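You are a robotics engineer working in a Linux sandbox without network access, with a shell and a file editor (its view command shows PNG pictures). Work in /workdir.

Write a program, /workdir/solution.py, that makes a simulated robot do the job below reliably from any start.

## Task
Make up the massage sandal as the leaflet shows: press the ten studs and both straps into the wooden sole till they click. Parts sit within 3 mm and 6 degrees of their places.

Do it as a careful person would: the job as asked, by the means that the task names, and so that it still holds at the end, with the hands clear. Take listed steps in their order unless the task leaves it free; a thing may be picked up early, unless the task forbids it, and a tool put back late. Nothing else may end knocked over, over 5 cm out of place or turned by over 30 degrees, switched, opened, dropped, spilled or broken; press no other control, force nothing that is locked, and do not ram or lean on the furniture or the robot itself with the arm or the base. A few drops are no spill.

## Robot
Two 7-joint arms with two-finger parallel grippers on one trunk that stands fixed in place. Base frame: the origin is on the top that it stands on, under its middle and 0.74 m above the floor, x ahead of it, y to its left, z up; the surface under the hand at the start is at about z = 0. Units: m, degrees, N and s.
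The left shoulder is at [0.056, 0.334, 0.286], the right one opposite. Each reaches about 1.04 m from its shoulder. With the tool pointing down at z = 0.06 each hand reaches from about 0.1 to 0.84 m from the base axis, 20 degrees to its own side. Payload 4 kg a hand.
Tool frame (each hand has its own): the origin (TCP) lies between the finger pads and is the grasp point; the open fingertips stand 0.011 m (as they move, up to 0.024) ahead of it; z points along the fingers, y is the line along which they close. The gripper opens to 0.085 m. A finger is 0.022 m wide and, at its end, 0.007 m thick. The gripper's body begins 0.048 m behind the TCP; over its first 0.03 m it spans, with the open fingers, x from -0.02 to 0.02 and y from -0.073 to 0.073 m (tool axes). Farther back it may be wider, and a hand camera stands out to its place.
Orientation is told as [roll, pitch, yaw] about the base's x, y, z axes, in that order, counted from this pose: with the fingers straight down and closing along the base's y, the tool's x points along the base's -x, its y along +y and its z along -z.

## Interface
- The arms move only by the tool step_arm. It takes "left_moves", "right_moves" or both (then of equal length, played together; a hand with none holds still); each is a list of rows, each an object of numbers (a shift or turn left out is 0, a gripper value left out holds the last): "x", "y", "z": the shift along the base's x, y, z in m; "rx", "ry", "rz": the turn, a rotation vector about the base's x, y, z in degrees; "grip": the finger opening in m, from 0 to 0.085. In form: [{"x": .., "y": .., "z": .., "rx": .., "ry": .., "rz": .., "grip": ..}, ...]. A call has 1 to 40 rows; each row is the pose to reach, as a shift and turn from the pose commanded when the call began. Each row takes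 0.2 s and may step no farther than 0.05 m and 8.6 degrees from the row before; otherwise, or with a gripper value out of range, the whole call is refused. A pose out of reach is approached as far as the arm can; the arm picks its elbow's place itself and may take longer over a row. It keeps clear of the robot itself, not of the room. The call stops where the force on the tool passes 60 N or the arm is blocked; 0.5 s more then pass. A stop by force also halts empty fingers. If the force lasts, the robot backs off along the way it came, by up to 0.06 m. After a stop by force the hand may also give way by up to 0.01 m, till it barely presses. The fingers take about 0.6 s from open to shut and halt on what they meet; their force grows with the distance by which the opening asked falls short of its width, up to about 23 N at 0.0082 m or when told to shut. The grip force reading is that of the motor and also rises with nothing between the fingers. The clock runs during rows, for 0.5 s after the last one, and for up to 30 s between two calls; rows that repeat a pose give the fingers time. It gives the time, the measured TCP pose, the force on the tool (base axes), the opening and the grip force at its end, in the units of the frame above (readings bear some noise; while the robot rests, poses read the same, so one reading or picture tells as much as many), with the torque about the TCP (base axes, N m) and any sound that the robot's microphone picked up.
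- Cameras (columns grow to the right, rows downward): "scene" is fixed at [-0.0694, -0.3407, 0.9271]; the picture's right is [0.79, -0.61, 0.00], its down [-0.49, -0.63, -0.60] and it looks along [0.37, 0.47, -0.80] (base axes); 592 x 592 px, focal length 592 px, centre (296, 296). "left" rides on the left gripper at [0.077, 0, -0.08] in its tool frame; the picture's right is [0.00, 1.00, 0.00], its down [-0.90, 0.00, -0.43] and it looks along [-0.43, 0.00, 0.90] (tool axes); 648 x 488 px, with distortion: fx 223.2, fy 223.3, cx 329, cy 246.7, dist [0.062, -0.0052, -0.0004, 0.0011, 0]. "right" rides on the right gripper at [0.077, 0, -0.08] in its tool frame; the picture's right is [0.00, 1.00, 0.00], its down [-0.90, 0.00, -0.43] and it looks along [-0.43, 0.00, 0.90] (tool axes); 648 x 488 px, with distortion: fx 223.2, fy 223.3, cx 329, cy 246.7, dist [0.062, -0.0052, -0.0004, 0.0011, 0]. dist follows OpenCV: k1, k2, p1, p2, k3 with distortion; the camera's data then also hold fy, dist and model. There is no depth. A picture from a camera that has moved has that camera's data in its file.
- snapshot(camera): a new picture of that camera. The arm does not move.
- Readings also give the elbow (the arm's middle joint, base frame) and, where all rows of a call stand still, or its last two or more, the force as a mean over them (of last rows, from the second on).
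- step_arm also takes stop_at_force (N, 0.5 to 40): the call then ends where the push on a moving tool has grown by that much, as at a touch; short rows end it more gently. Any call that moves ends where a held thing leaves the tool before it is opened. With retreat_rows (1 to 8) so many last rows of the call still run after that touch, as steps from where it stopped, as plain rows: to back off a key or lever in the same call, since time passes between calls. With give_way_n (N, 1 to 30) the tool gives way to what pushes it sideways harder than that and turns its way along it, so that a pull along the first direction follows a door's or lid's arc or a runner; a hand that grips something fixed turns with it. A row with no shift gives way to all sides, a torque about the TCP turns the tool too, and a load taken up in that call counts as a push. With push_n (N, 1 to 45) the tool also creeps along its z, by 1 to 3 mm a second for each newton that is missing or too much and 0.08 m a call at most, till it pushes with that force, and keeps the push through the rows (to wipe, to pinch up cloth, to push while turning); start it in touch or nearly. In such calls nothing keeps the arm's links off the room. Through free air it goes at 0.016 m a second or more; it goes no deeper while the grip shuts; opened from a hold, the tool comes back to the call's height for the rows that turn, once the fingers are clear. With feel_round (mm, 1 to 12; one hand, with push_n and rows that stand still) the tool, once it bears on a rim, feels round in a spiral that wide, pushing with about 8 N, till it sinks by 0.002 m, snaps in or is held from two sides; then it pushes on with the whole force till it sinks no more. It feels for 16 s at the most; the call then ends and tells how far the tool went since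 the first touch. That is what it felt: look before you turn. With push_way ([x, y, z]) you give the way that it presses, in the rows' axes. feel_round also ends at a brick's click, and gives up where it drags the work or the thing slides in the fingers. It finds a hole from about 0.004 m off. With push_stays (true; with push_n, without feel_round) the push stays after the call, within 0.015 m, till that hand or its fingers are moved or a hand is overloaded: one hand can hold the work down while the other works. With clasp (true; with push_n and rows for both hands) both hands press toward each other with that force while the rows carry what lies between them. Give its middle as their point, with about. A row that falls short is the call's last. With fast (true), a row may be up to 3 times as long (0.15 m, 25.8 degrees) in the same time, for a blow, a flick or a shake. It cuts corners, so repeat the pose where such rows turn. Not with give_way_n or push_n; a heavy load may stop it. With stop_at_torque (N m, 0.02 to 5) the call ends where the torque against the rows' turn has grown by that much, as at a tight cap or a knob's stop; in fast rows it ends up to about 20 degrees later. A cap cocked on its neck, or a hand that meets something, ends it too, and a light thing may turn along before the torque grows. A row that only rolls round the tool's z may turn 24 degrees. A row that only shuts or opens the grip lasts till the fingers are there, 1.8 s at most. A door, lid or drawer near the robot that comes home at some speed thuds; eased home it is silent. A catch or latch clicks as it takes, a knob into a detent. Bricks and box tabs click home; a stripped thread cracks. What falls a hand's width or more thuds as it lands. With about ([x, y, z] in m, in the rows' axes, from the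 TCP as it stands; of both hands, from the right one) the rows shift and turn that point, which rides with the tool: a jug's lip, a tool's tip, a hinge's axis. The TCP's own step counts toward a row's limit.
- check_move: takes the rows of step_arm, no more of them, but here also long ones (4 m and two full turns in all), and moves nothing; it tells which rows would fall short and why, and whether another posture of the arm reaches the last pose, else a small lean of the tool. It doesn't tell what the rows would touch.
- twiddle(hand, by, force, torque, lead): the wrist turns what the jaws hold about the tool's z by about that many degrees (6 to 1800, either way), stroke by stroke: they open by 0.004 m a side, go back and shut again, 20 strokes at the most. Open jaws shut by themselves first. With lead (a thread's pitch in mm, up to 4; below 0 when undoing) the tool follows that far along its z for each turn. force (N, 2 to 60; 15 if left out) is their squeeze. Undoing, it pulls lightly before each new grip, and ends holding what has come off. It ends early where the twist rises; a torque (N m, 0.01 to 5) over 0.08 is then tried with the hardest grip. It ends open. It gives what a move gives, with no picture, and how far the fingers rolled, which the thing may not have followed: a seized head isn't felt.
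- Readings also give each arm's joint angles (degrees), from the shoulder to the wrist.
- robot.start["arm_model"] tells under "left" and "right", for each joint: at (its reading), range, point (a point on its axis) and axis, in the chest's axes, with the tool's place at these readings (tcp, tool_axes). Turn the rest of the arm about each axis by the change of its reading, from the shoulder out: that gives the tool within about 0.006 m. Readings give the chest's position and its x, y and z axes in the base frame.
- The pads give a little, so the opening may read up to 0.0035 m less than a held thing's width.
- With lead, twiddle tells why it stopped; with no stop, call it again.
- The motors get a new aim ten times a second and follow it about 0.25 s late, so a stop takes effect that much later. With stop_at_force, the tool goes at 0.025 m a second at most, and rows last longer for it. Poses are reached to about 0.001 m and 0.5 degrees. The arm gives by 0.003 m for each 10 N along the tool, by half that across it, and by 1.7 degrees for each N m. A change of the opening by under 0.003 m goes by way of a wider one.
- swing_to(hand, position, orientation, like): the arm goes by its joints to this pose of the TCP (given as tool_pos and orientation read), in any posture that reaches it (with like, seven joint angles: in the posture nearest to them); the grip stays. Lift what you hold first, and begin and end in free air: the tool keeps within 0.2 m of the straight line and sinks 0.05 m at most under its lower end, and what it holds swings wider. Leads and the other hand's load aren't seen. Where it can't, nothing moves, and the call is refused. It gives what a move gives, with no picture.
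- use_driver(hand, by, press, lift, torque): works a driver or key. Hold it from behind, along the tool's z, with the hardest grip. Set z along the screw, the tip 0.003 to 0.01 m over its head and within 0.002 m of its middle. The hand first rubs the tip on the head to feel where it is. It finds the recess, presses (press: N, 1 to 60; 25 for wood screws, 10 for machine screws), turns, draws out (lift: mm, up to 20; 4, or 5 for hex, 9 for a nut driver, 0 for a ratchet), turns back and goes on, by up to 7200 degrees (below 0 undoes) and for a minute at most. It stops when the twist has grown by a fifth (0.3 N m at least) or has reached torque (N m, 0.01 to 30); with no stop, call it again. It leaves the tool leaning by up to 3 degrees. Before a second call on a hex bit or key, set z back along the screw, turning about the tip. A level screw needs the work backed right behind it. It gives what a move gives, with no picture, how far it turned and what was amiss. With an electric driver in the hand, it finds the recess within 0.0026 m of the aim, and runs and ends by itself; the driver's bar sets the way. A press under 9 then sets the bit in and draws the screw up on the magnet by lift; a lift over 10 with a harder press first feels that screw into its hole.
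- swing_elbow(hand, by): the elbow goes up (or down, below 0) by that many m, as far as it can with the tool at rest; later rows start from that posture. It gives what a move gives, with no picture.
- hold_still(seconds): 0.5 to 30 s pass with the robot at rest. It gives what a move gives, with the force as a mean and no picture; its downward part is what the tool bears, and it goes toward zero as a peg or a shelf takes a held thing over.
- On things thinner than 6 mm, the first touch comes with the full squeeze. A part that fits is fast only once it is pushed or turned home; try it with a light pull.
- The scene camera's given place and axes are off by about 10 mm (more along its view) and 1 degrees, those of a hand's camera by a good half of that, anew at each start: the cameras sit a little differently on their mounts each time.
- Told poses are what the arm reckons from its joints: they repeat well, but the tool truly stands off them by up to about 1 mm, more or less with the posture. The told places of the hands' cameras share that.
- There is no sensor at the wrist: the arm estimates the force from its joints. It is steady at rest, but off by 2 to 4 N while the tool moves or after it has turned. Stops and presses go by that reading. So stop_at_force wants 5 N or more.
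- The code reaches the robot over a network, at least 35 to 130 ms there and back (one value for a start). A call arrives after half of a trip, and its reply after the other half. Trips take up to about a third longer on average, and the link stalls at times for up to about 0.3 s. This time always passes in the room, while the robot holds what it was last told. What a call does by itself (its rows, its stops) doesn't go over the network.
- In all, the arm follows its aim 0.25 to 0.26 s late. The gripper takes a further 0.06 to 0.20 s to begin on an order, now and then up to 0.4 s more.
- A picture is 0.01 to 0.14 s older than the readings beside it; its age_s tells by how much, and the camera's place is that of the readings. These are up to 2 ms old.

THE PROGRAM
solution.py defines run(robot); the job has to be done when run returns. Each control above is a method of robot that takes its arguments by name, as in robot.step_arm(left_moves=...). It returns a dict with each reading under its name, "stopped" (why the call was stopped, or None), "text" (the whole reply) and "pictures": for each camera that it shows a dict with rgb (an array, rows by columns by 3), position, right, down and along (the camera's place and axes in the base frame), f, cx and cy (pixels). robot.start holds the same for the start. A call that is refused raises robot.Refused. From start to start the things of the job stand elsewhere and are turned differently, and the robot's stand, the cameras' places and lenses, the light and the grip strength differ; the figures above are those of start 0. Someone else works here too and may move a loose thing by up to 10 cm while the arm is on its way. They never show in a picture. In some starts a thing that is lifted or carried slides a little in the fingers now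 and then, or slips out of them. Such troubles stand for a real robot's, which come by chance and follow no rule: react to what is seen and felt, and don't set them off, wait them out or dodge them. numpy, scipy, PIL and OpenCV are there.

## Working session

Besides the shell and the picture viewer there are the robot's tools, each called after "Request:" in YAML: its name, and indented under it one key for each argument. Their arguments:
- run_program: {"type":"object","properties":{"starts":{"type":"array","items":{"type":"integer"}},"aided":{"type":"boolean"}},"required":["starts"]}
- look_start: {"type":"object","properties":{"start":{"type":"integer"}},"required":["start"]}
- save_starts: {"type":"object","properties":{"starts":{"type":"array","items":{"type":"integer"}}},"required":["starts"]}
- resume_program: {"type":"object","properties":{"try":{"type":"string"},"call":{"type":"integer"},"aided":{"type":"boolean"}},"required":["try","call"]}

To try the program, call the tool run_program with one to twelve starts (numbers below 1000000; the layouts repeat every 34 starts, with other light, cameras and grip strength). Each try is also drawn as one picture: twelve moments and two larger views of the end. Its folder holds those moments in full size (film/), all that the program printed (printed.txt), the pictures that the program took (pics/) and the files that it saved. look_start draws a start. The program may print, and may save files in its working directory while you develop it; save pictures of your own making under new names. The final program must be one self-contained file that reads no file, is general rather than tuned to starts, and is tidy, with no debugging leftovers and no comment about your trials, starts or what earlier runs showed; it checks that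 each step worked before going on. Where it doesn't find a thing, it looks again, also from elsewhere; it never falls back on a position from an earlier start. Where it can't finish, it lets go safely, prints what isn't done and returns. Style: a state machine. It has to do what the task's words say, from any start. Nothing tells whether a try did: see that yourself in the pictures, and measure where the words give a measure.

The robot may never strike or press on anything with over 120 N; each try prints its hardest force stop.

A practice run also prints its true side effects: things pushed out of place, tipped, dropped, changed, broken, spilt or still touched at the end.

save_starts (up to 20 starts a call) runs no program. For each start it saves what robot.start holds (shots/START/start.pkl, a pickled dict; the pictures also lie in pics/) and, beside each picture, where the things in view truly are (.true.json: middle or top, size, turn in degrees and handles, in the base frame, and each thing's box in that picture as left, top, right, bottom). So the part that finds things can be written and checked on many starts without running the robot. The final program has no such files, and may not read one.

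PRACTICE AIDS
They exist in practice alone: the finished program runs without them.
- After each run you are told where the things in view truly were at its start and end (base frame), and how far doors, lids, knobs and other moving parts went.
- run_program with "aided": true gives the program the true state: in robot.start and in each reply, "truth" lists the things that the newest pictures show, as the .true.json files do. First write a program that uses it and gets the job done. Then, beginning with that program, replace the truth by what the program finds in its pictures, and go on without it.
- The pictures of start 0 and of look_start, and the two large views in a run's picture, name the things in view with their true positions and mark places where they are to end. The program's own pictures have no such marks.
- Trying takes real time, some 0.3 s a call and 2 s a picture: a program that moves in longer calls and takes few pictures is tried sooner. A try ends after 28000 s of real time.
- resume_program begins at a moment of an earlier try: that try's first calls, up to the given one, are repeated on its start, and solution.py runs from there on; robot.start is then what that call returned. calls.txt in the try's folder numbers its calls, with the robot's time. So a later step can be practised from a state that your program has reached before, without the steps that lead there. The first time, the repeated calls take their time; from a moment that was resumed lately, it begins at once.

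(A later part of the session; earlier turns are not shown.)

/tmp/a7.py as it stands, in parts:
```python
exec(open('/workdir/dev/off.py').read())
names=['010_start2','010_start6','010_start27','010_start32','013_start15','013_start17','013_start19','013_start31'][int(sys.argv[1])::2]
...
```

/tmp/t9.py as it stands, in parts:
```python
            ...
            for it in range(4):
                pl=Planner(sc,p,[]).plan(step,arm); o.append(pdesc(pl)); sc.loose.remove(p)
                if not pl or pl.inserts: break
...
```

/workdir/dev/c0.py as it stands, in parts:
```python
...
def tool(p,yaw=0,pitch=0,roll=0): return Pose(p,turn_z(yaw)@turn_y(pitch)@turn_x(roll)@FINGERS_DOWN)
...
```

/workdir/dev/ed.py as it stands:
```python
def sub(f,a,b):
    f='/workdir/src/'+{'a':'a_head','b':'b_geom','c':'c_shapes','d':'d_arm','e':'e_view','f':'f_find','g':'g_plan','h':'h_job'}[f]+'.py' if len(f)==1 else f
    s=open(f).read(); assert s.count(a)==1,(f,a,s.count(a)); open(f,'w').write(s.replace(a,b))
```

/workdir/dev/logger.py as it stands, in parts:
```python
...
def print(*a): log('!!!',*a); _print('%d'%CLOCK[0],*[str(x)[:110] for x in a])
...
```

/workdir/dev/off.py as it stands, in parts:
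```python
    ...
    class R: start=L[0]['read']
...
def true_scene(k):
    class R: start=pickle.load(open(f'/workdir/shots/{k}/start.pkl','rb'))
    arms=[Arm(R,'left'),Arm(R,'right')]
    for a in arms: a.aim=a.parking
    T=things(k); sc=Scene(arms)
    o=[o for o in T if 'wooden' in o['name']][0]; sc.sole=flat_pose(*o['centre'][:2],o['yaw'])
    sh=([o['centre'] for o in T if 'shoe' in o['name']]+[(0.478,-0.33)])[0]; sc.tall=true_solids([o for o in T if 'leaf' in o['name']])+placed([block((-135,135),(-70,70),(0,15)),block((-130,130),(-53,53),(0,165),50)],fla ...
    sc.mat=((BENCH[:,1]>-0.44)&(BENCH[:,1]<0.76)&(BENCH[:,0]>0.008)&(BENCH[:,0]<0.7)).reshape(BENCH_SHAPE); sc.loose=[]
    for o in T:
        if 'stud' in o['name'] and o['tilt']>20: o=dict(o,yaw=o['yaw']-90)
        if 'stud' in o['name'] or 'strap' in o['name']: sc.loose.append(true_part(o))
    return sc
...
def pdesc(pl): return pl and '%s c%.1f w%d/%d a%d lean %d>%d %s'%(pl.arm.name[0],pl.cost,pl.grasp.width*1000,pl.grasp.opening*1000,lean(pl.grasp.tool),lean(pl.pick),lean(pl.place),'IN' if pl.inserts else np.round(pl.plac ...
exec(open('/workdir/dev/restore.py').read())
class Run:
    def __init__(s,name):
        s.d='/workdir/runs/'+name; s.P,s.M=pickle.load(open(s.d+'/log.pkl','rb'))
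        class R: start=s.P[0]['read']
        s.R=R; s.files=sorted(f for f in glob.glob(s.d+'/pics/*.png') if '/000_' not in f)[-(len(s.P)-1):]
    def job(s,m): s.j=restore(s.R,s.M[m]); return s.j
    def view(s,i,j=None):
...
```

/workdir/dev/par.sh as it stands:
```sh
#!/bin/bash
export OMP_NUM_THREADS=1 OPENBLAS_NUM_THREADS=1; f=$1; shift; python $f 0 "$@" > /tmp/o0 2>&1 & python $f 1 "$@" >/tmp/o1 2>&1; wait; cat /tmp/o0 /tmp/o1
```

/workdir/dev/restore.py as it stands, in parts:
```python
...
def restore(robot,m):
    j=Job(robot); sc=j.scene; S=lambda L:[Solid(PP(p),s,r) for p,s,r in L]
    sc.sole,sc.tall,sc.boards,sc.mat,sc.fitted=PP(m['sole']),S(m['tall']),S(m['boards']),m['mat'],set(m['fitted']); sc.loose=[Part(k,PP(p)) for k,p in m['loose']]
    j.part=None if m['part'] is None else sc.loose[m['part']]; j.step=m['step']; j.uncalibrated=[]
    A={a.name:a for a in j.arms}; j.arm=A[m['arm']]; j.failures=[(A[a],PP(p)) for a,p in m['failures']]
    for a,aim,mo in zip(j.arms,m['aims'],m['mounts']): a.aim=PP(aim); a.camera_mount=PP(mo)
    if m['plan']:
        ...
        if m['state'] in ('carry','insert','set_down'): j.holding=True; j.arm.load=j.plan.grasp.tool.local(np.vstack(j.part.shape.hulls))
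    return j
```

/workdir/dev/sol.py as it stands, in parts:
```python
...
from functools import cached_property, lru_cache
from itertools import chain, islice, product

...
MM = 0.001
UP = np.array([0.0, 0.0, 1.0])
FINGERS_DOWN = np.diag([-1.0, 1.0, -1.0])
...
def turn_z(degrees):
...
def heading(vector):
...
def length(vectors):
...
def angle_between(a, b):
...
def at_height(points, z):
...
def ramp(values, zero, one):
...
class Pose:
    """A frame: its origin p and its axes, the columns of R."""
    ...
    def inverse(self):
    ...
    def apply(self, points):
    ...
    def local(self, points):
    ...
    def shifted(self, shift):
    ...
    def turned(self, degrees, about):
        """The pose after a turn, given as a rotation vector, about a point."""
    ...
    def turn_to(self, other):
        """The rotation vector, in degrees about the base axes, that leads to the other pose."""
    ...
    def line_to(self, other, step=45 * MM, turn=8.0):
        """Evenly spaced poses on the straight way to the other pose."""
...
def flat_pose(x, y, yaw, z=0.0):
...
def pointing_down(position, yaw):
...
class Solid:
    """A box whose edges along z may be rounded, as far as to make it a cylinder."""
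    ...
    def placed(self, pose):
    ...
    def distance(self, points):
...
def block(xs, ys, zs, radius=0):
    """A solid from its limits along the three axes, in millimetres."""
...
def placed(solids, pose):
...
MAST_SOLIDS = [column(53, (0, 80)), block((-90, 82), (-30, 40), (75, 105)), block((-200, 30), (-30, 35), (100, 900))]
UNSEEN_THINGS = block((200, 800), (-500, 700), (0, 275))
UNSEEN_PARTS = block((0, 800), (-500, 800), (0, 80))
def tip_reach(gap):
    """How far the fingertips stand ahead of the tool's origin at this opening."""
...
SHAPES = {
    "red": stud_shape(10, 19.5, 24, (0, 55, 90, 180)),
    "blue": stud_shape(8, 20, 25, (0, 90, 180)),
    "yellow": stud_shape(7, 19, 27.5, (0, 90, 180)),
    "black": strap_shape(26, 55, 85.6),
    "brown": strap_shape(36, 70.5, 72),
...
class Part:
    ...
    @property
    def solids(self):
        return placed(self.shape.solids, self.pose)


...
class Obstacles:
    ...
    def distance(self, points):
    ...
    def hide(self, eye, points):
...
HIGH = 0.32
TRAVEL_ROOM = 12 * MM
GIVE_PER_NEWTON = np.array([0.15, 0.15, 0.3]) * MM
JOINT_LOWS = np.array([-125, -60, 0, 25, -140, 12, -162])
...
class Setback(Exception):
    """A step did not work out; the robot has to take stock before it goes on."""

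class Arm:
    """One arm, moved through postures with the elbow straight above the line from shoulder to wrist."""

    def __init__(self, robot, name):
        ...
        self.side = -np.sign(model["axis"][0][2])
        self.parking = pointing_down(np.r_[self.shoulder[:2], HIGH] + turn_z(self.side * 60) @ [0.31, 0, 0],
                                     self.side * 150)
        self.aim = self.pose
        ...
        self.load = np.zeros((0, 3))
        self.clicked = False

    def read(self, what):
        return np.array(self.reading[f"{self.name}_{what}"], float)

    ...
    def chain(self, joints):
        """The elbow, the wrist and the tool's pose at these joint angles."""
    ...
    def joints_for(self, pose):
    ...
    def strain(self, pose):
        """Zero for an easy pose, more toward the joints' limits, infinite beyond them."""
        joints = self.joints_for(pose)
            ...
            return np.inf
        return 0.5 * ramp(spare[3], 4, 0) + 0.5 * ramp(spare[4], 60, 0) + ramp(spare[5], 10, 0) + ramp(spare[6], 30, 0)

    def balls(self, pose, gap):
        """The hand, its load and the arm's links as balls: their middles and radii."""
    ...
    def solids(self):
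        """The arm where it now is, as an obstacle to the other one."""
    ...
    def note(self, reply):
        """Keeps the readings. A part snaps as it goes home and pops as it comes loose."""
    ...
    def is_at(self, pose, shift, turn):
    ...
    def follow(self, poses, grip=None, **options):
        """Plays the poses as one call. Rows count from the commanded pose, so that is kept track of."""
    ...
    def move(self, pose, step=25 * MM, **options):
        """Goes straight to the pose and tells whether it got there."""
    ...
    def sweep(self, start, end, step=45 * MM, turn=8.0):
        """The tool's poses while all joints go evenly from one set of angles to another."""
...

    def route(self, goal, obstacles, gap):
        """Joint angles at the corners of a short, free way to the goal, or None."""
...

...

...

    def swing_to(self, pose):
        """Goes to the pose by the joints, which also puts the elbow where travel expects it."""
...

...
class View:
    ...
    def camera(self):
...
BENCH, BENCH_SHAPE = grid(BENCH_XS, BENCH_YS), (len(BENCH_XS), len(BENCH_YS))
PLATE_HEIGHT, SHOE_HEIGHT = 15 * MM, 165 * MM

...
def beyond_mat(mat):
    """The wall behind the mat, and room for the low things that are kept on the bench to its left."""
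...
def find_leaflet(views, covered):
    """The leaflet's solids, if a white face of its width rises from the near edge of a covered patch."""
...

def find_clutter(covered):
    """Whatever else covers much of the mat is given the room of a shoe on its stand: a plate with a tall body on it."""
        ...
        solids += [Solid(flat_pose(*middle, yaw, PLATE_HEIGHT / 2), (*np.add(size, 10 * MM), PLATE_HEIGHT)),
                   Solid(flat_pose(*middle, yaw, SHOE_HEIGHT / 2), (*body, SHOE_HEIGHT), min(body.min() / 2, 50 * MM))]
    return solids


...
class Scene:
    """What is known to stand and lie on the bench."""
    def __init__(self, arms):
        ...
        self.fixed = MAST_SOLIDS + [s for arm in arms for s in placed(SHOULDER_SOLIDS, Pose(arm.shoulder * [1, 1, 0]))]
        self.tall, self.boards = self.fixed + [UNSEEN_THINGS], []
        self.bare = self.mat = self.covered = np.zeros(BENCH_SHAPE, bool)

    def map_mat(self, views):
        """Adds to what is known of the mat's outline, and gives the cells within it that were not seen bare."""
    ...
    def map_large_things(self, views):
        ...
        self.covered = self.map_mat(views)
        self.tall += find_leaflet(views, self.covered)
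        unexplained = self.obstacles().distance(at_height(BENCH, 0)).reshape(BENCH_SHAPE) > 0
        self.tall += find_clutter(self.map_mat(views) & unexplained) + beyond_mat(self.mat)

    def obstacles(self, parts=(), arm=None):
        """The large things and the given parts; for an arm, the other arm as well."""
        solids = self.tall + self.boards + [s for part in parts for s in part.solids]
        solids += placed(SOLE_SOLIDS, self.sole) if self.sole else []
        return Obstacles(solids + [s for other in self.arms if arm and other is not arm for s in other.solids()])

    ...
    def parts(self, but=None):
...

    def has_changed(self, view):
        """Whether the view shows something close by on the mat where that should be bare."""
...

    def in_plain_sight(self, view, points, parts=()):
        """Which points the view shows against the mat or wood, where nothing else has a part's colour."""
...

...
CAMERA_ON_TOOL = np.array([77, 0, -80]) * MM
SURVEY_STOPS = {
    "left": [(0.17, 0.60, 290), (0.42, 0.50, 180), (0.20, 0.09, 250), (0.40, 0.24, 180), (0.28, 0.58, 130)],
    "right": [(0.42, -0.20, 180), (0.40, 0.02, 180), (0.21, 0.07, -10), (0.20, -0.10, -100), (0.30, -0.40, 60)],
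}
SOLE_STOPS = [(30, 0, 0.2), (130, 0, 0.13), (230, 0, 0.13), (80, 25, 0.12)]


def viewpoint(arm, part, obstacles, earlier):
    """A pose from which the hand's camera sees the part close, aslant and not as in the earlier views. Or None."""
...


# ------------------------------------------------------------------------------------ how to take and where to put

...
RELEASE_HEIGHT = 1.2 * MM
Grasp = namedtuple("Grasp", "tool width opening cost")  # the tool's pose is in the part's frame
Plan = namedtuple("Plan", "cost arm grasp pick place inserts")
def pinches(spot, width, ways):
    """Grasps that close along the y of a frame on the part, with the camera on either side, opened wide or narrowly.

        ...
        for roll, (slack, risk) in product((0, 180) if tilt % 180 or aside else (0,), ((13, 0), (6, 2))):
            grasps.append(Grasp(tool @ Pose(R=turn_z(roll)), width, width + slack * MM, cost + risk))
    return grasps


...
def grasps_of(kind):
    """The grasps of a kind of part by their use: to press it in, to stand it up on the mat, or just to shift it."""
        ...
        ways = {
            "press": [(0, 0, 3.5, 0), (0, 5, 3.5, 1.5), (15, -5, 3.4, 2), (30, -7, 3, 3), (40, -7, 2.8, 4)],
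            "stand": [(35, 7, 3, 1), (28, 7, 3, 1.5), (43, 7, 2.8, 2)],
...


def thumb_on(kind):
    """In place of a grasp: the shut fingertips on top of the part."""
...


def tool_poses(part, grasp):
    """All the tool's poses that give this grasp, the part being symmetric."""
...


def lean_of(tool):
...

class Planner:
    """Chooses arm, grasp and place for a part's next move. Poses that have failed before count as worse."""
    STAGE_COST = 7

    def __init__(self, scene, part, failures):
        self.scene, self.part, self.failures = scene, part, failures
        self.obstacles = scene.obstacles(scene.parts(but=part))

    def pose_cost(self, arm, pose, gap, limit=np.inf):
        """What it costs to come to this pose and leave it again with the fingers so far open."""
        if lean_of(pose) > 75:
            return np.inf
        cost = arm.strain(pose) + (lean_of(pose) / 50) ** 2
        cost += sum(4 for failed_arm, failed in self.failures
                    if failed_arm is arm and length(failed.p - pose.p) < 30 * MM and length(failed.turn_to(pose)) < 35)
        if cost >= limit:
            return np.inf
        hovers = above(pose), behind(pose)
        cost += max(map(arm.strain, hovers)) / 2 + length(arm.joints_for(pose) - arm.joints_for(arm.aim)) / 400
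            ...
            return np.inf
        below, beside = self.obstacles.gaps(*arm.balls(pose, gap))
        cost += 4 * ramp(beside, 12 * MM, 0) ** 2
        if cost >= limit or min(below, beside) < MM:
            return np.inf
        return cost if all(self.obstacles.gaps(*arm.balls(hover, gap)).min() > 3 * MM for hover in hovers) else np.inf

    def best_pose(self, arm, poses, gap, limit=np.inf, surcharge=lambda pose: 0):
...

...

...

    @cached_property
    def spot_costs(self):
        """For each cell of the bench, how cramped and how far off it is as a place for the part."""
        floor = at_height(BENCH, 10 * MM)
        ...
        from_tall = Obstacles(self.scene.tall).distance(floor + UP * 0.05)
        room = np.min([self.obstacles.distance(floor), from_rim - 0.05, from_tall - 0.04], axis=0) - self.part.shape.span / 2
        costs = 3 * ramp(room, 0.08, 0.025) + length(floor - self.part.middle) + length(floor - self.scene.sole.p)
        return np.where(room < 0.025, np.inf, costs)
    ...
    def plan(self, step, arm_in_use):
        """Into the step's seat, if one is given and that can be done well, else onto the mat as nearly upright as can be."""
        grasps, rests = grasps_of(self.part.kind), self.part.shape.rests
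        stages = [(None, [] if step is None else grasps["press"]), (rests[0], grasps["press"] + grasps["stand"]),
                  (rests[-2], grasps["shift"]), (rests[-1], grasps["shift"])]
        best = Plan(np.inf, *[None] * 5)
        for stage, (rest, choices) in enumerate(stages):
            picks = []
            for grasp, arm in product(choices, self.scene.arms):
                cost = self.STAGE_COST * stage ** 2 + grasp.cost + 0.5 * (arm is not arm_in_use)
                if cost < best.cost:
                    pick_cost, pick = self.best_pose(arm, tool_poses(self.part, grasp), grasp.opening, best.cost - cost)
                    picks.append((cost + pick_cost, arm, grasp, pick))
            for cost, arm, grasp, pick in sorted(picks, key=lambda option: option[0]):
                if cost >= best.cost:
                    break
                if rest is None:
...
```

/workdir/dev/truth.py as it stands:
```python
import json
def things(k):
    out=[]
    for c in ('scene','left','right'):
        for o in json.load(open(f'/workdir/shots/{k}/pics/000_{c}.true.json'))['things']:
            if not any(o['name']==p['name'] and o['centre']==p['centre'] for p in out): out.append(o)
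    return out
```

```bash
cd /workdir && python - <<'E'
exec(open('dev/ed.py').read())
sub('dev/off.py',"s.files=sorted(f for f in glob.glob(s.d+'/pics/*.png') if '/000_' not in f)[-(len(s.P)-1):]","s.files=sorted((f for f in glob.glob(s.d+'/pics/*.png') if '/000_' not in f),key=lambda f:int(os.path.basename(f).split('_')[0])); s.files=s.files[-(len(s.P)-1):] if os.path.exists(s.d+'/film.png') else s.files")
sub('dev/off.py',"    sc.mat=((BENCH[:,1]>-0.44)&(BENCH[:,1]<0.76)&(BENCH[:,0]>0.008)&(BENCH[:,0]<0.7)).reshape(BENCH_SHAPE); sc.loose=[]","    sc.mat=((BENCH[:,1]>sh[1]-0.084)&(BENCH[:,1]<sh[1]+1.1)&(BENCH[:,0]>0.008)&(BENCH[:,0]<sh[0]+0.26)).reshape(BENCH_SHAPE); sc.loose=[]; sc.tall+=beyond_mat(sc.mat)")
sub('dev/restore.py',"m['mat'],set(m['fitted']);","np.pad(m['mat'],((0,BENCH_SHAPE[0]-len(m['mat'])),(0,0))),set(m['fitted']); sc.bare=ndimage.binary_dilation(sc.mat,iterations=2);")
E
dev/par.sh /tmp/a7.py; python -c "
import cv2,numpy as np; cv2.imwrite('/workdir/v/a.png',np.vstack([cv2.imread('/workdir/v/m%d.png'%i) for i in (0,1)]))"
```

```text
010_start2 3 [-2.6, -23.3, 133.0] -0.8 [([480.0, -332.0], [130.0, 266.0])] 741
010_start2 10 [-2.2, -22.6, 133.0] -0.5 [([480.0, -332.0], [266.0, 130.0])] 741
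010_start2 82 [-1.5, -24.3, 133.0] -0.4 [([484.0, -332.0], [274.0, 130.0])] 741
010_start2 92 [-2.1, -23.1, 133.0] -0.4 [([482.0, -332.0], [270.0, 130.0])] 741
010_start27 3 [-2.0, -20.5, 133.0] 0.5 [([484.0, -332.0], [274.0, 130.0])] 745
010_start27 228 [-1.7, -21.2, 133.0] 0.6 [([484.0, -332.0], [266.0, 130.0])] 745
013_start15 3 [-0.3, -22.4, 133.0] 0.7 [([484.0, -332.0], [274.0, 130.0])] 741
013_start15 80 [0.1, -23.4, 133.0] 0.5 [([480.0, -332.0], [266.0, 130.0])] 741
013_start15 85 [-0.1, -22.3, 133.0] 0.1 [([482.0, -332.0], [270.0, 130.0])] 741
013_start15 103 [0.6, -22.5, 133.0] 0.6 [([484.0, -334.0], [274.0, 126.0])] 741
013_start19 3 [1.2, -22.5, 133.0] -0.7 [([482.0, -330.0], [270.0, 134.0])] 745
013_start19 94 [1.2, -22.9, 133.0] -0.6 [([480.0, -334.0], [126.0, 266.0])] 745
013_start19 99 [1.0, -23.2, 133.0] -0.2 [([482.0, -334.0], [270.0, 126.0])] 745
013_start19 107 [0.5, -23.4, 133.0] 0.5 [([481.0, -346.0], [129.0, 271.0])] 745
010_start6 3 [0.5, -22.1, 133.0] -0.6 [([482.0, -332.0], [270.0, 130.0])] 745
010_start32 3 [1.1, -22.4, 133.0] 0.8 [([432.0, -384.0], [266.0, 130.0])] 693
013_start17 3 [-1.6, -21.0, 133.0] 0.3 [([484.0, -332.0], [274.0, 130.0])] 741
013_start17 13 [-1.6, -21.0, 133.0] 0.4 [([482.0, -332.0], [270.0, 130.0])] 741
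013_start17 118 [-0.4, -20.7, 133.0] -0.2 [([488.0, -332.0], [274.0, 130.0])] 741
013_start17 124 [-1.4, -20.3, 133.0] 0.1 [([484.0, -332.0], [274.0, 130.0])] 741
013_start31 3 [-1.4, -19.1, 133.0] 1.3 [([480.0, -386.0], [126.0, 266.0])] 749
```

View /workdir/v/a.png

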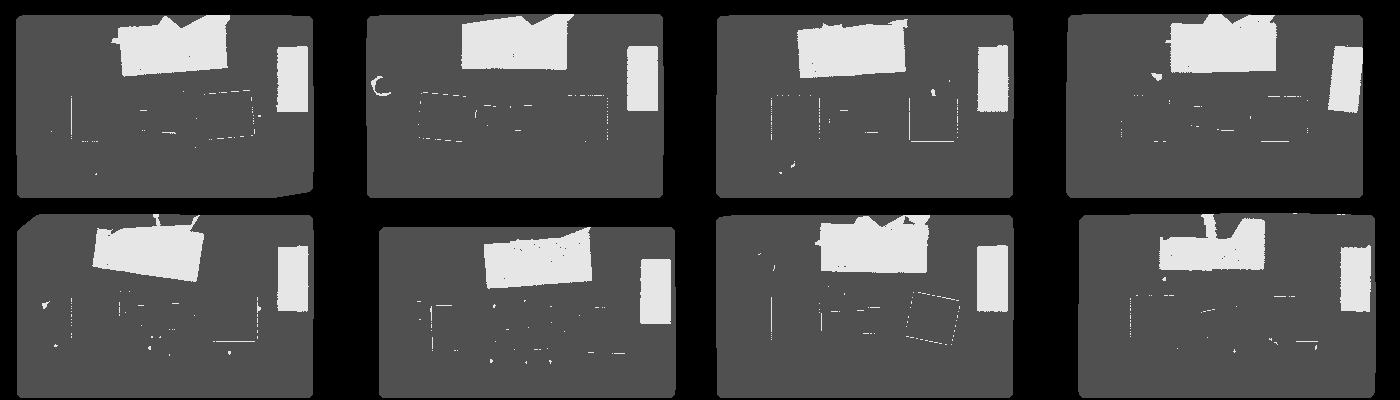

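```bash
cd /workdir && cat > /tmp/a9.py <<'E'
exec(open('/workdir/dev/off.py').read())
import copy
def cover(r,stops):
    j=r.job(3); sc=Scene(j.arms); V=[r.view(i,j) for i in r.M[3]['views']]; sc.map_large_things(V); n=0
    for name,S in stops.items():
        v0=[v for v in V if v.arm.name==name][0]
        for x,y,yaw in S:
            pose=pointing_down((x,y,HIGH),yaw); T=pose@v0.tool.inverse(); v=copy.copy(v0); v.told_camera=T@v0.told_camera; v.fingers=placed(v0.fingers,T); v.masked_for=None
            P=at_height(BENCH,0.012); n=n+sc.in_plain_sight(v,P)*(length(P-v.camera.p)<0.68)
            if r.d.endswith('31'): print(name,x,y,yaw,np.round(v0.arm.joints_for(pose)))
    return cv2.resize(cv2.applyColorMap((np.minimum(n,5)*51).astype(np.uint8).reshape(BENCH_SHAPE)[::-1,::-1],cv2.COLORMAP_VIRIDIS),None,fx=1.8,fy=1.8,interpolation=0)
NEW={"left": [(0.17, 0.60, 290), (0.28, 0.62, 130), (0.54, 0.60, 150), (0.42, 0.50, 30), (0.42, 0.50, 180), (0.40, 0.24, 180), (0.20, 0.09, 250)],
    "right": [(0.30, -0.40, 60),(0.44,-0.22,0),(0.42, -0.20, 180), (0.40, 0.02, 180), (0.21, 0.07, -10), (0.20, -0.10, -100)]}
cv2.imwrite('v/a.png',np.vstack([np.hstack([cover(Run(n),s) for s in (SURVEY_STOPS,NEW)]) for n in ('013_start31','013_start19')]))
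E
python /tmp/a9.py
```

```text
left 0.17 0.6 290 [-68.  -2.   0. 106.   0.  76. -42.]
left 0.42 0.5 180 [-25.  12.   0.  90.   0.  78.  25.]
left 0.2 0.09 250 [  60.   -4.    0.  108.    0.   76. -130.]
left 0.4 0.24 180 [ 15.   6.   0.  97.   0.  76. -15.]
left 0.28 0.58 130 [-49.   4.   0. 100.   0.  76.  99.]
right 0.42 -0.2 180 [ 20.  10.   0.  92.  -0.  77. -20.]
right 0.4 0.02 180 [ 46.  25.   0.  72.  -0.  83. -46.]
right 0.21 0.07 -10 [ 69.  16.   0.  85.  -0.  79. 101.]
right 0.2 -0.1 -100 [ 59.  -5.   0. 109.  -0.  76.  21.]
right 0.3 -0.4 60 [ -16.   -8.    0.  111.   -0.   77. -104.]
left 0.17 0.6 290 [-68.  -2.   0. 106.   0.  76. -42.]
left 0.28 0.62 130 [-53.   8.   0.  95.   0.  77. 103.]
left 0.54 0.6 150 [-29.  34.   0.  57.   0.  89.  59.]
left 0.42 0.5 30 [-25.  12.   0.  90.   0.  78. 175.]
left 0.42 0.5 180 [-25.  12.   0.  90.   0.  78.  25.]
left 0.4 0.24 180 [ 15.   6.   0.  97.   0.  76. -15.]
left 0.2 0.09 250 [  60.   -4.    0.  108.    0.   76. -130.]
right 0.3 -0.4 60 [ -16.   -8.    0.  111.   -0.   77. -104.]
right 0.44 -0.22 0 [ 16.  12.   0.  90.  -0.  78. 164.]
right 0.42 -0.2 180 [ 20.  10.   0.  92.  -0.  77. -20.]
right 0.4 0.02 180 [ 46.  25.   0.  72.  -0.  83. -46.]
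right 0.21 0.07 -10 [ 69.  16.   0.  85.  -0.  79. 101.]
right 0.2 -0.1 -100 [ 59.  -5.   0. 109.  -0.  76.  21.]
```

View /workdir/v/a.png

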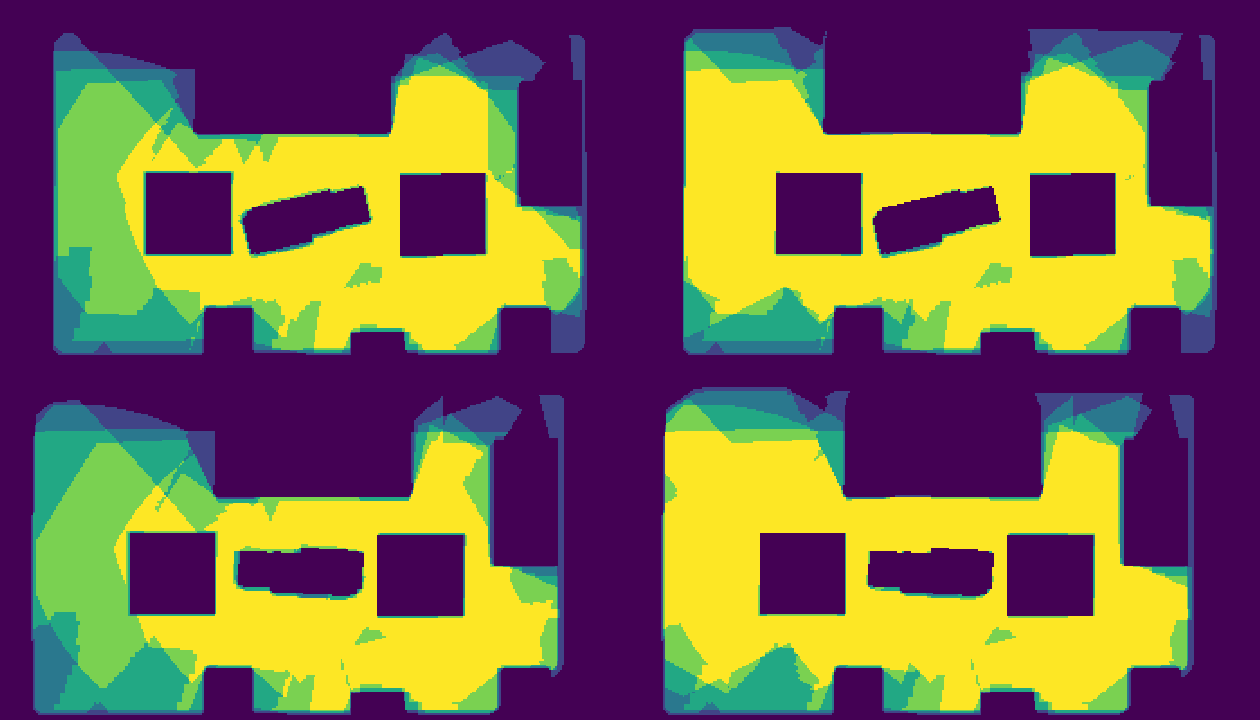

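```bash
cd /workdir && cat > /tmp/e2.py <<'E'
exec(open('dev/ed.py').read())
import re
def between(f,a,b,new):
    f='/workdir/src/'+{'c':'c_shapes','d':'d_arm','f':'f_find','g':'g_plan','h':'h_job'}[f]+'.py'
    s=open(f).read(); i=s.index(a); k=s.index(b,i) if b else len(s); open(f,'w').write(s[:i]+new+s[k:])
open('dev/ed.py','a').write('''
def between(f,a,b,new):
    f='/workdir/src/'+{'a':'a_head','b':'b_geom','c':'c_shapes','d':'d_arm','e':'e_view','f':'f_find','g':'g_plan','h':'h_job'}[f]+'.py' if len(f)==1 else f
    s=open(f).read(); assert s.count(a)==1,(a,s.count(a)); i=s.index(a); k=s.index(b,i) if b else len(s); open(f,'w').write(s[:i]+new+s[k:])
''')
sub('c','UNSEEN_THINGS = block((200, 800), (-500, 700), (0, 275))','UNSEEN_THINGS = [block((200, 800), (-500, 700), (0, 270)), block((660, 960), (-1200, 1400), (0, 1200))]')
sub('f','self.fixed + [UNSEEN_THINGS]','self.fixed + UNSEEN_THINGS')
sub('f','''def find_clutter(covered):''','''def find_clutter(covered, height):''')
sub('f','''Solid(flat_pose(*middle, yaw, SHOE_HEIGHT / 2), (*body, SHOE_HEIGHT), min(body.min() / 2, 50 * MM))]''','''Solid(flat_pose(*middle, yaw, height / 2), (*body, height), min(body.min() / 2, 50 * MM))]''')
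sub('f','PLATE_HEIGHT, SHOE_HEIGHT = 15 * MM, 165 * MM','PLATE_HEIGHT, SHOE_HEIGHT, LEAFLET_HEIGHT = 15 * MM, 162 * MM, 270 * MM')
sub('f','''        self.tall += find_leaflet(views, self.covered)
        unexplained = self.obstacles().distance(at_height(BENCH, 0)).reshape(BENCH_SHAPE) > 0
        self.tall += find_clutter(self.map_mat(views) & unexplained) + beyond_mat(self.mat)
''','''        leaflet = find_leaflet(views, self.covered)
        self.tall += leaflet
        unexplained = self.map_mat(views) & (self.obstacles().distance(at_height(BENCH, 0)).reshape(BENCH_SHAPE) > 0)
        self.tall += find_clutter(unexplained, SHOE_HEIGHT if leaflet else LEAFLET_HEIGHT) + beyond_mat(self.mat)
''')
sub('f','''for an arm, the other arm as well."""''','''for an arm, the other one in its parking place as well."""''')
sub('f','for s in other.solids()])','for s in other.parked_solids])')
between('f','    def has_changed','    def in_plain_sight','')

# ---- arm
sub('d','TRAVEL_ROOM = 12 * MM\n','''AMPLE_ROOM = np.array([20, 42]) * MM  # to what lies below the hand, and to what rises beside it
LEAST_ROOM = 10 * MM
''')
sub('d','''turn_z(self.side * 60) @ [0.31, 0, 0],
                                     self.side * 150)''','''turn_z(self.side * 72) @ [0.42, 0, 0],
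                                     self.side * 170)''')
sub('d','''        self.clicked = False

    def read''','''        self.clicked = False
        self.failures = []

    def read''')
sub('d','''        """Zero for an easy pose, more toward the joints' limits, infinite beyond them."""''','''        """Zero for an easy pose; more toward the joints' limits and where a move has failed; infinite beyond the limits."""''')
sub('d','''        return 0.5 * ramp(spare[3], 4, 0) + 0.5 * ramp(spare[4], 60, 0) + ramp(spare[5], 10, 0) + ramp(spare[6], 30, 0)
''','''        failures = sum(length(failed.p - pose.p) < 30 * MM and length(failed.turn_to(pose)) < 35 for failed in self.failures)
        return 4 * failures + ramp(spare[3:], np.array([4, 60, 10, 30]), 0) @ [0.5, 0.5, 1, 1]
''')
sub('d','''    def solids(self):
        """The arm where it now is, as an obstacle to the other one."""
        elbow, wrist, tool = self.chain(self.joints_for(self.aim))''','''    @cached_property
    def parked_solids(self):
        elbow, wrist, tool = self.chain(self.joints_for(self.parking))''')
between('d','    def route(','    def swing_to','''    def way_out(self, pose, room):
        """Poses that lead from a cramped place toward the open."""
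        for _ in range(5):
            if np.all(room(pose) > AMPLE_ROOM):
                return
            tries = [pose.shifted(turn_z(yaw) @ [0.025, 0, 0.01]) for yaw in range(0, 360, 60)]
            tries += [pose.shifted(UP * 0.02).turned(UP * turn, pose.p) for turn in (-15, 0, 15)]
            pose = max(tries, key=lambda trial: (room(trial) - AMPLE_ROOM).min() - self.strain(trial) * MM)
            yield pose

    def detours(self, ends, room):
        """Poses by way of which the arm may get from one end to the other."""
        for end, other_end in zip(ends, ends[::-1]):
            exits = [end, *self.way_out(end, room)]
            yield from exits[1:]
            yield from (exits[-1].shifted(UP * rise) for rise in (0.05, 0.13, 0.3))
            yield end.shifted(other_end.p - end.p + UP * 0.03)
            outward = turn_z(heading(end.p - self.shoulder))
            for (reach, z), like in product(((0.29, 0.17), (0.4, 0.38)), ends):
                yield pointing_down(self.shoulder * [1, 1, 0] + outward @ [reach, 0, z], heading(like.R[:, 1]) - 90)

    def route(self, goal, obstacles, gap):
        """Joint angles at the corners of a short way to the goal, with ample room wherever its ends allow. Or None."""
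        def room(pose):
            return obstacles.gaps(*self.balls(pose, gap))

        def squeeze(start, end):
            worst = 0
            for pose in self.sweep(start, end, 25 * MM):
                gaps = room(pose)
                if gaps.min() < min(LEAST_ROOM, end_rooms.min()):
                    return np.inf
                away = np.array([length(pose.p - other.p) for other in ends])
                worst = max(worst, *np.minimum(AMPLE_ROOM, (end_rooms + 0.3 * away).min()) - gaps)
            return worst

        ends = [self.aim, goal]
        end_rooms = np.array([room(end).min() - MM for end in ends])
        poses = ends + [pose for pose in self.detours(ends, room)
                        if np.isfinite(self.strain(pose)) and room(pose).min() > min(LEAST_ROOM, end_rooms.min())]
        nodes, tried = np.array([self.joints_for(pose) for pose in poses]), set()
        costs = length((nodes[:, None] - nodes) * [1.5, 1.5, 0, 1.5, 1, 1, 1]) + 10
        while True:
            distances, next_node = dijkstra(costs, indices=1, return_predecessors=True)
            if not np.isfinite(distances[0]):
                return None
            way = [0]
            while way[-1] != 1:
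                way.append(next_node[way[-1]])
            untried = [leg for leg in zip(way, way[1:]) if leg not in tried]
            if not untried:
                return nodes[way]
            a, b = untried[-(len(tried) % 4 // 2)]
            costs[a, b] = costs[b, a] = costs[a, b] + 12 * squeeze(nodes[a], nodes[b]) / MM
            tried |= {(a, b), (b, a)}

    def play(self, poses, grip=None):
        """Follows a long way in several calls, and tells whether it got through."""
        for first in range(0, len(poses), 34):
            piece = poses[first:first + 34]
            self.follow(self.aim.line_to(piece[0], 49 * MM, 8.5) + piece[1:], grip)
            if self.reading["stopped"] or not self.is_at(piece[-1], 8 * MM, 4):
                return False
        return True

    def travel(self, goal, obstacles, grip=None):
        """Goes to the goal round the obstacles. If something is in the way after all, it goes back as it came."""
        corners = self.route(goal, obstacles, max(self.gap, grip or 0))
        if corners is None:
            raise NoWay(f"the {self.name} arm found no free way")
        self.raise_elbow()
        poses = [self.aim]
        for start, end in zip(corners, corners[1:]):
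            poses += self.sweep(start, end, (25 if len(self.load) else 45) * MM) + [self.chain(end)[2]]
        if not self.play(poses, grip):
            reason = self.reading["stopped"] or "it fell short"
            if "held thing" not in reason:
                self.failures.append(goal)
                reached = np.argmin([length(self.joints_for(pose) - self.joints_for(self.pose)) for pose in poses])
                self.play(poses[:reached][::-1] + poses[:1])
            raise Setback(f"the {self.name} arm did not get through: {reason}")

    def raise_elbow(self):
        """The elbow drifts sideways as the arm works; this puts it back."""
        if length(self.read("elbow") - self.chain(self.joints_for(self.pose))[0]) > 0.08:
            self.note(self.robot.swing_elbow(hand=self.name, by=0.3))
            self.aim = self.pose

''')
sub('d','''class Arm:''','''class NoWay(Setback):
    """A move was given up before the arm had stirred."""


class Arm:''')

# ---- viewpoints and grasps
between('g','SURVEY_STOPS = {','SOLE_STOPS','''SURVEY_STOPS = {
    "left": [(0.17, 0.64, 290), (0.42, 0.50, 180), (0.20, 0.09, 250), (0.40, 0.24, 180), (0.46, 0.56, 72), (0.28, 0.60, 130)],
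    "right": [(0.30, -0.40, 60), (0.42, -0.20, 180), (0.40, 0.02, 180), (0.20, -0.10, -100), (0.21, 0.07, -10),
              (0.46, -0.20, -25)],
}
''')
between('g','def viewpoint(','# ------------------------------------------------------------------------------------ how to take','''def viewpoints(arm, part, obstacles, earlier):
    """Poses from which the hand's camera sees the part close, aslant and not as in the earlier views, the best first."""
    here, options = arm.joints_for(arm.aim), []
    for yaw, aside, height in product(range(0, 360, 30), (-0.9, -0.5, 0, 0.5, 0.9), (0.15, 0.19, 0.25, 0.33)):
        turn = turn_z(yaw) @ FINGERS_DOWN
        sight = turn @ [-0.25, aside, 1]
        pose = Pose(part.middle - sight * height - turn @ CAMERA_ON_TOOL, turn)
        repeats = sum(ramp(angle_between(sight, part.middle - view.camera.p), 65, 0) for view in earlier)
        way = length(arm.joints_for(pose) - here)
        heappush(options, (arm.strain(pose) + 15 * height - 2 * abs(aside) + 4 * repeats + way / 250, len(options), pose, False))
    while options and np.isfinite(options[0][0]):
        cost, number, pose, checked = heappop(options)
        if checked:
            yield pose
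            continue
        below, beside = obstacles.gaps(*arm.balls(pose, arm.gap))
        if min(below, beside) > 20 * MM:
            eye, outline = pose.apply(CAMERA_ON_TOOL), part.outline
            cost += 8 * obstacles.hide(eye, outline + 0.02 * (eye - outline)).mean() + 2 * ramp(beside, 45 * MM, 20 * MM)
            heappush(options, (cost, number, pose, True))


''')
sub('a','from itertools','from heapq import heappop, heappush\nfrom itertools')
sub('g','''Grasp = namedtuple("Grasp", "tool width opening cost")  # the tool's pose is in the part's frame''','''Grasp = namedtuple("Grasp", "tool width opening cost least_width")  # the tool's pose is in the part's frame''')
sub('g','width, width + slack * MM, cost + risk))','width, width + slack * MM, cost + risk, width))')
sub('g','''"press": [(0, 0, 3.5, 0), (0, 5, 3.5, 1.5), (15, -5, 3.4, 2), (30, -7, 3, 3), (40, -7, 2.8, 4)],''','''"press": [(0, 0, 3.5, 0), (0, 5, 3.5, 1.5), (15, -5, 2.2, 2), (30, -6.5, 1.8, 3), (40, -7, 1.7, 4)],''')
between('g','def thumb_on','def tool_poses','''def snatches(part):
    """Grasps of a stud from above at any turn. They leave open how it ends up lying, but get it out of a corner."""
    grasps, outline = [], part.outline
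    head = part.pose.apply([0, 0, 16 * MM])
    for yaw, aside, (slack, risk) in product(range(0, 360, 15), (0, -5, 5, -9, 9), ((10, 0), (4, 2))):
        frame = pointing_down(head, yaw) @ Pose((aside * MM, 0, 0))
        across = [y for x, y, _ in frame.local(outline) if abs(x) < 15 * MM]
        width = np.ptp(across)
        tool = frame @ Pose((0, min(across) + width / 2, 4.5 * MM - tip_reach(width)))
        grasps.append(Grasp(part.pose.inverse() @ tool, width, width + slack * MM, abs(aside) / 3 + risk, 7 * MM))
    return grasps


def thumbs_on(kind):
    """In place of grasps: the shut fingertips on top of the part."""
    return pinches(Pose((0, 0, SHAPES[kind].height)), 0, [(0, 0, 0, 0), (15, -4, 0, 3)])[::2]


''')
between('g','class Planner:','        if cost >= limit:\n            return np.inf\n        hovers','''class Planner:
    """Chooses arm, grasp and place for a part's next move."""

    def __init__(self, scene, part):
        self.scene, self.part = scene, part
        self.obstacles = {arm: scene.obstacles(scene.parts(but=part), arm) for arm in scene.arms}

    def pose_cost(self, arm, pose, gap, limit=np.inf):
        """What it costs to come to this pose and leave it again with the fingers so far open."""
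        def gaps(where):
            return self.obstacles[arm].gaps(*arm.balls(where, gap))

        if lean_of(pose) > 75:
            return np.inf
        cost = arm.strain(pose) + (lean_of(pose) / 50) ** 2
''')
sub('g','''        below, beside = self.obstacles.gaps(*arm.balls(pose, gap))
        cost += 4 * ramp(beside, 12 * MM, 0) ** 2
''','''        below, beside = gaps(pose)
        cost += 4 * ramp(beside, 12 * MM, 0) ** 2
''')
sub('g','''        return cost if all(self.obstacles.gaps(*arm.balls(hover, gap)).min() > 3 * MM for hover in hovers) else np.inf
''','''        below, beside = np.min([gaps(hover) for hover in hovers], axis=0)
        cost += 2 * ramp(beside, 40 * MM, 0)
        return cost if cost < limit and min(below, beside) > 3 * MM else np.inf
''')
sub('g','''        room = np.min([self.obstacles.distance(floor), from_rim - 0.05, from_tall - 0.04], axis=0) - self.part.shape.span / 2
''','''        from_any = self.scene.obstacles(self.scene.parts(but=self.part)).distance(floor)
        room = np.min([from_any, from_rim - 0.05, from_tall - 0.04], axis=0) - self.part.shape.span / 2
''')
between('g','''        grasps, rests = grasps_of(self.part.kind)''','''            for cost, arm, grasp, pick in sorted''','''        grasps, rests = grasps_of(self.part.kind), self.part.shape.rests
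        as_it_is = max(rests, key=lambda rest: -abs(rest[2, 2] - self.part.pose.R[2, 2]))
        stages = [(0, None, [] if step is None else grasps["press"]), (7, rests[0], grasps["press"] + grasps["stand"]),
                  (22, rests[-2], grasps["shift"]), (40, as_it_is, grasps["shift"]),
                  (40, as_it_is, snatches(self.part) if self.part.shape.is_stud else [])]
        best = Plan(np.inf, *[None] * 5)
        for stage_cost, rest, choices in stages:
            picks = []
            for grasp, arm in product(choices, self.scene.arms):
                cost = stage_cost + grasp.cost + 0.5 * (arm is not arm_in_use)
                if cost < best.cost:
                    pick_cost, pick = self.best_pose(arm, tool_poses(self.part, grasp), grasp.opening, best.cost - cost)
                    picks.append((cost + pick_cost, arm, grasp, pick))
''')
E
python /tmp/e2.py && sed -i 's/Planner(sc,p,\[\])/Planner(sc,p)/' /tmp/t9.py && time dev/par.sh /tmp/t9.py
```

```text
0 blue t0 ['r c7.3 w16/29 a15 lean 15>15 IN'] 1.1s
0 black t90 ['r c27.7 w5/18 a90 lean 0>0 [0.23 0.17]', 'r c11.7 w8/21 a45 lean 45>45 [0.22 0.2 ]', 'r c0.9 w26/39 a0 lean 0>0 IN'] 2.2s
4 black t0 ['l c13.6 w8/21 a45 lean 45>45 [0.51 0.57]', 'l c0.8 w26/39 a0 lean 0>0 IN'] 0.8s
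4 brown t0 ['l c13.5 w5/18 a50 lean 50>50 [0.51 0.49]', 'l c0.7 w36/49 a0 lean 0>0 IN'] 0.8s
10 black t0 ['l c13.9 w8/21 a45 lean 45>45 [0.53 0.46]', 'l c0.6 w26/39 a0 lean 0>0 IN'] 0.6s
12 yellow t90 ['l c28.2 w14/27 a90 lean 0>0 [0.56 0.58]', 'l c11.4 w14/27 a35 lean 55>35 [0.56 0.55]', 'l c0.9 w14/27 a0 lean 0>0 IN'] 16.0s
16 brown t90 ['r c13.8 w8/21 a45 lean 45>45 [0.15 0.12]', 'r c1.6 w36/49 a0 lean 0>0 IN'] 0.8s
18 black t0 ['r c15.9 w5/18 a48 lean 48>48 [0.15 0.12]', 'r c1.3 w26/39 a0 lean 0>0 IN'] 0.8s
24 yellow t90 ['l c34.3 w14/20 a90 lean 0>0 [0.57 0.46]', 'l c11.5 w14/27 a35 lean 55>35 [0.5  0.47]', 'l c1.1 w14/27 a0 lean 0>0 IN'] 5.1s
24 black t90 ['l c12.5 w8/21 a45 lean 45>45 [0.56 0.54]', 'l c0.6 w26/39 a0 lean 0>0 IN'] 0.6s
28 blue t90 ['l c16.7 w16/29 a43 lean 47>43 [0.37 0.41]', 'l c1.5 w16/29 a0 lean 0>0 IN'] 1.7s
30 red t180 ['l c32.2 w20/33 a135 lean 45>45 [0.49 0.57]', 'l c8.1 w20/33 a40 lean 50>40 IN'] 2.9s
30 yellow t0 ['l c12.3 w14/27 a35 lean 35>35 [0.42 0.23]', 'r c1.3 w14/27 a0 lean 0>0 IN'] 4.7s
3 yellow t90 ['l c31.1 w14/27 a90 lean 0>0 [0.45 0.48]', 'l c12.5 w14/27 a43 lean 47>43 [0.52 0.56]', 'l c0.9 w14/27 a0 lean 0>0 IN'] 4.2s
9 brown t0 ['l c7.3 w36/49 a45 lean 45>45 IN'] 0.0s
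11 red t55 ['l c32.9 w20/33 a70 lean 15>20 [0.31 0.47]', 'l c12.7 w20/33 a43 lean 47>43 [0.49 0.54]', 'l c2.7 w20/33 a15 lean 15>15 IN'] 6.3s
13 brown t0 ['l c13.9 w5/18 a40 lean 40>40 [0.46 0.6 ]', 'l c0.6 w36/49 a0 lean 0>0 IN'] 1.2s
15 blue t180 ['l c32.9 w16/29 a135 lean 45>45 [0.18 0.59]', 'l c12.5 w16/29 a43 lean 47>43 [0.55 0.58]', 'l c1.8 w16/29 a0 lean 0>0 IN'] 4.2s
15 yellow t90 ['l c28.8 w14/27 a90 lean 0>0 [0.49 0.57]', 'l c12.2 w14/27 a43 lean 47>43 [0.55 0.58]', 'l c0.9 w14/27 a0 lean 0>0 IN'] 15.5s
17 black t90 ['l c29.1 w5/18 a90 lean 0>0 [0.57 0.53]', 'l c11.1 w8/21 a45 lean 45>45 [0.56 0.57]', 'l c0.7 w26/39 a0 lean 0>0 IN'] 1.2s
19 black t0 ['l c15.5 w5/18 a48 lean 48>48 [0.53 0.56]', 'l c0.8 w26/39 a0 lean 0>0 IN'] 0.9s
27 black t0 ['r c7.7 w26/39 a30 lean 30>30 IN'] 0.1s
27 brown t90 ['l c14.2 w5/18 a60 lean 33>60 [0.39 0.53]', 'l c0.7 w36/49 a0 lean 0>0 IN'] 0.7s
29 blue t90 ['l c28.8 w16/29 a90 lean 0>0 [0.28 0.63]', 'l c12.4 w16/29 a43 lean 47>43 [0.51 0.66]', 'l c1.0 w16/29 a0 lean 0>0 IN'] 15.2s
31 blue t0 ['l c7.5 w16/29 a40 lean 40>40 IN'] 2.0s
31 yellow t90 ['l c28.5 w14/27 a90 lean 0>0 [0.49 0.52]', 'l c12.0 w14/27 a35 lean 55>35 [0.5  0.54]', 'l c0.6 w14/27 a0 lean 0>0 IN'] 7.8s
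33 yellow t90 ['l c17.9 w14/27 a43 lean 47>43 [0.2  0.05]', 'r c1.2 w14/27 a0 lean 0>0 IN'] 1.7s
real	4m20.443s
user	8m2.695s
sys	0m1.586s
```

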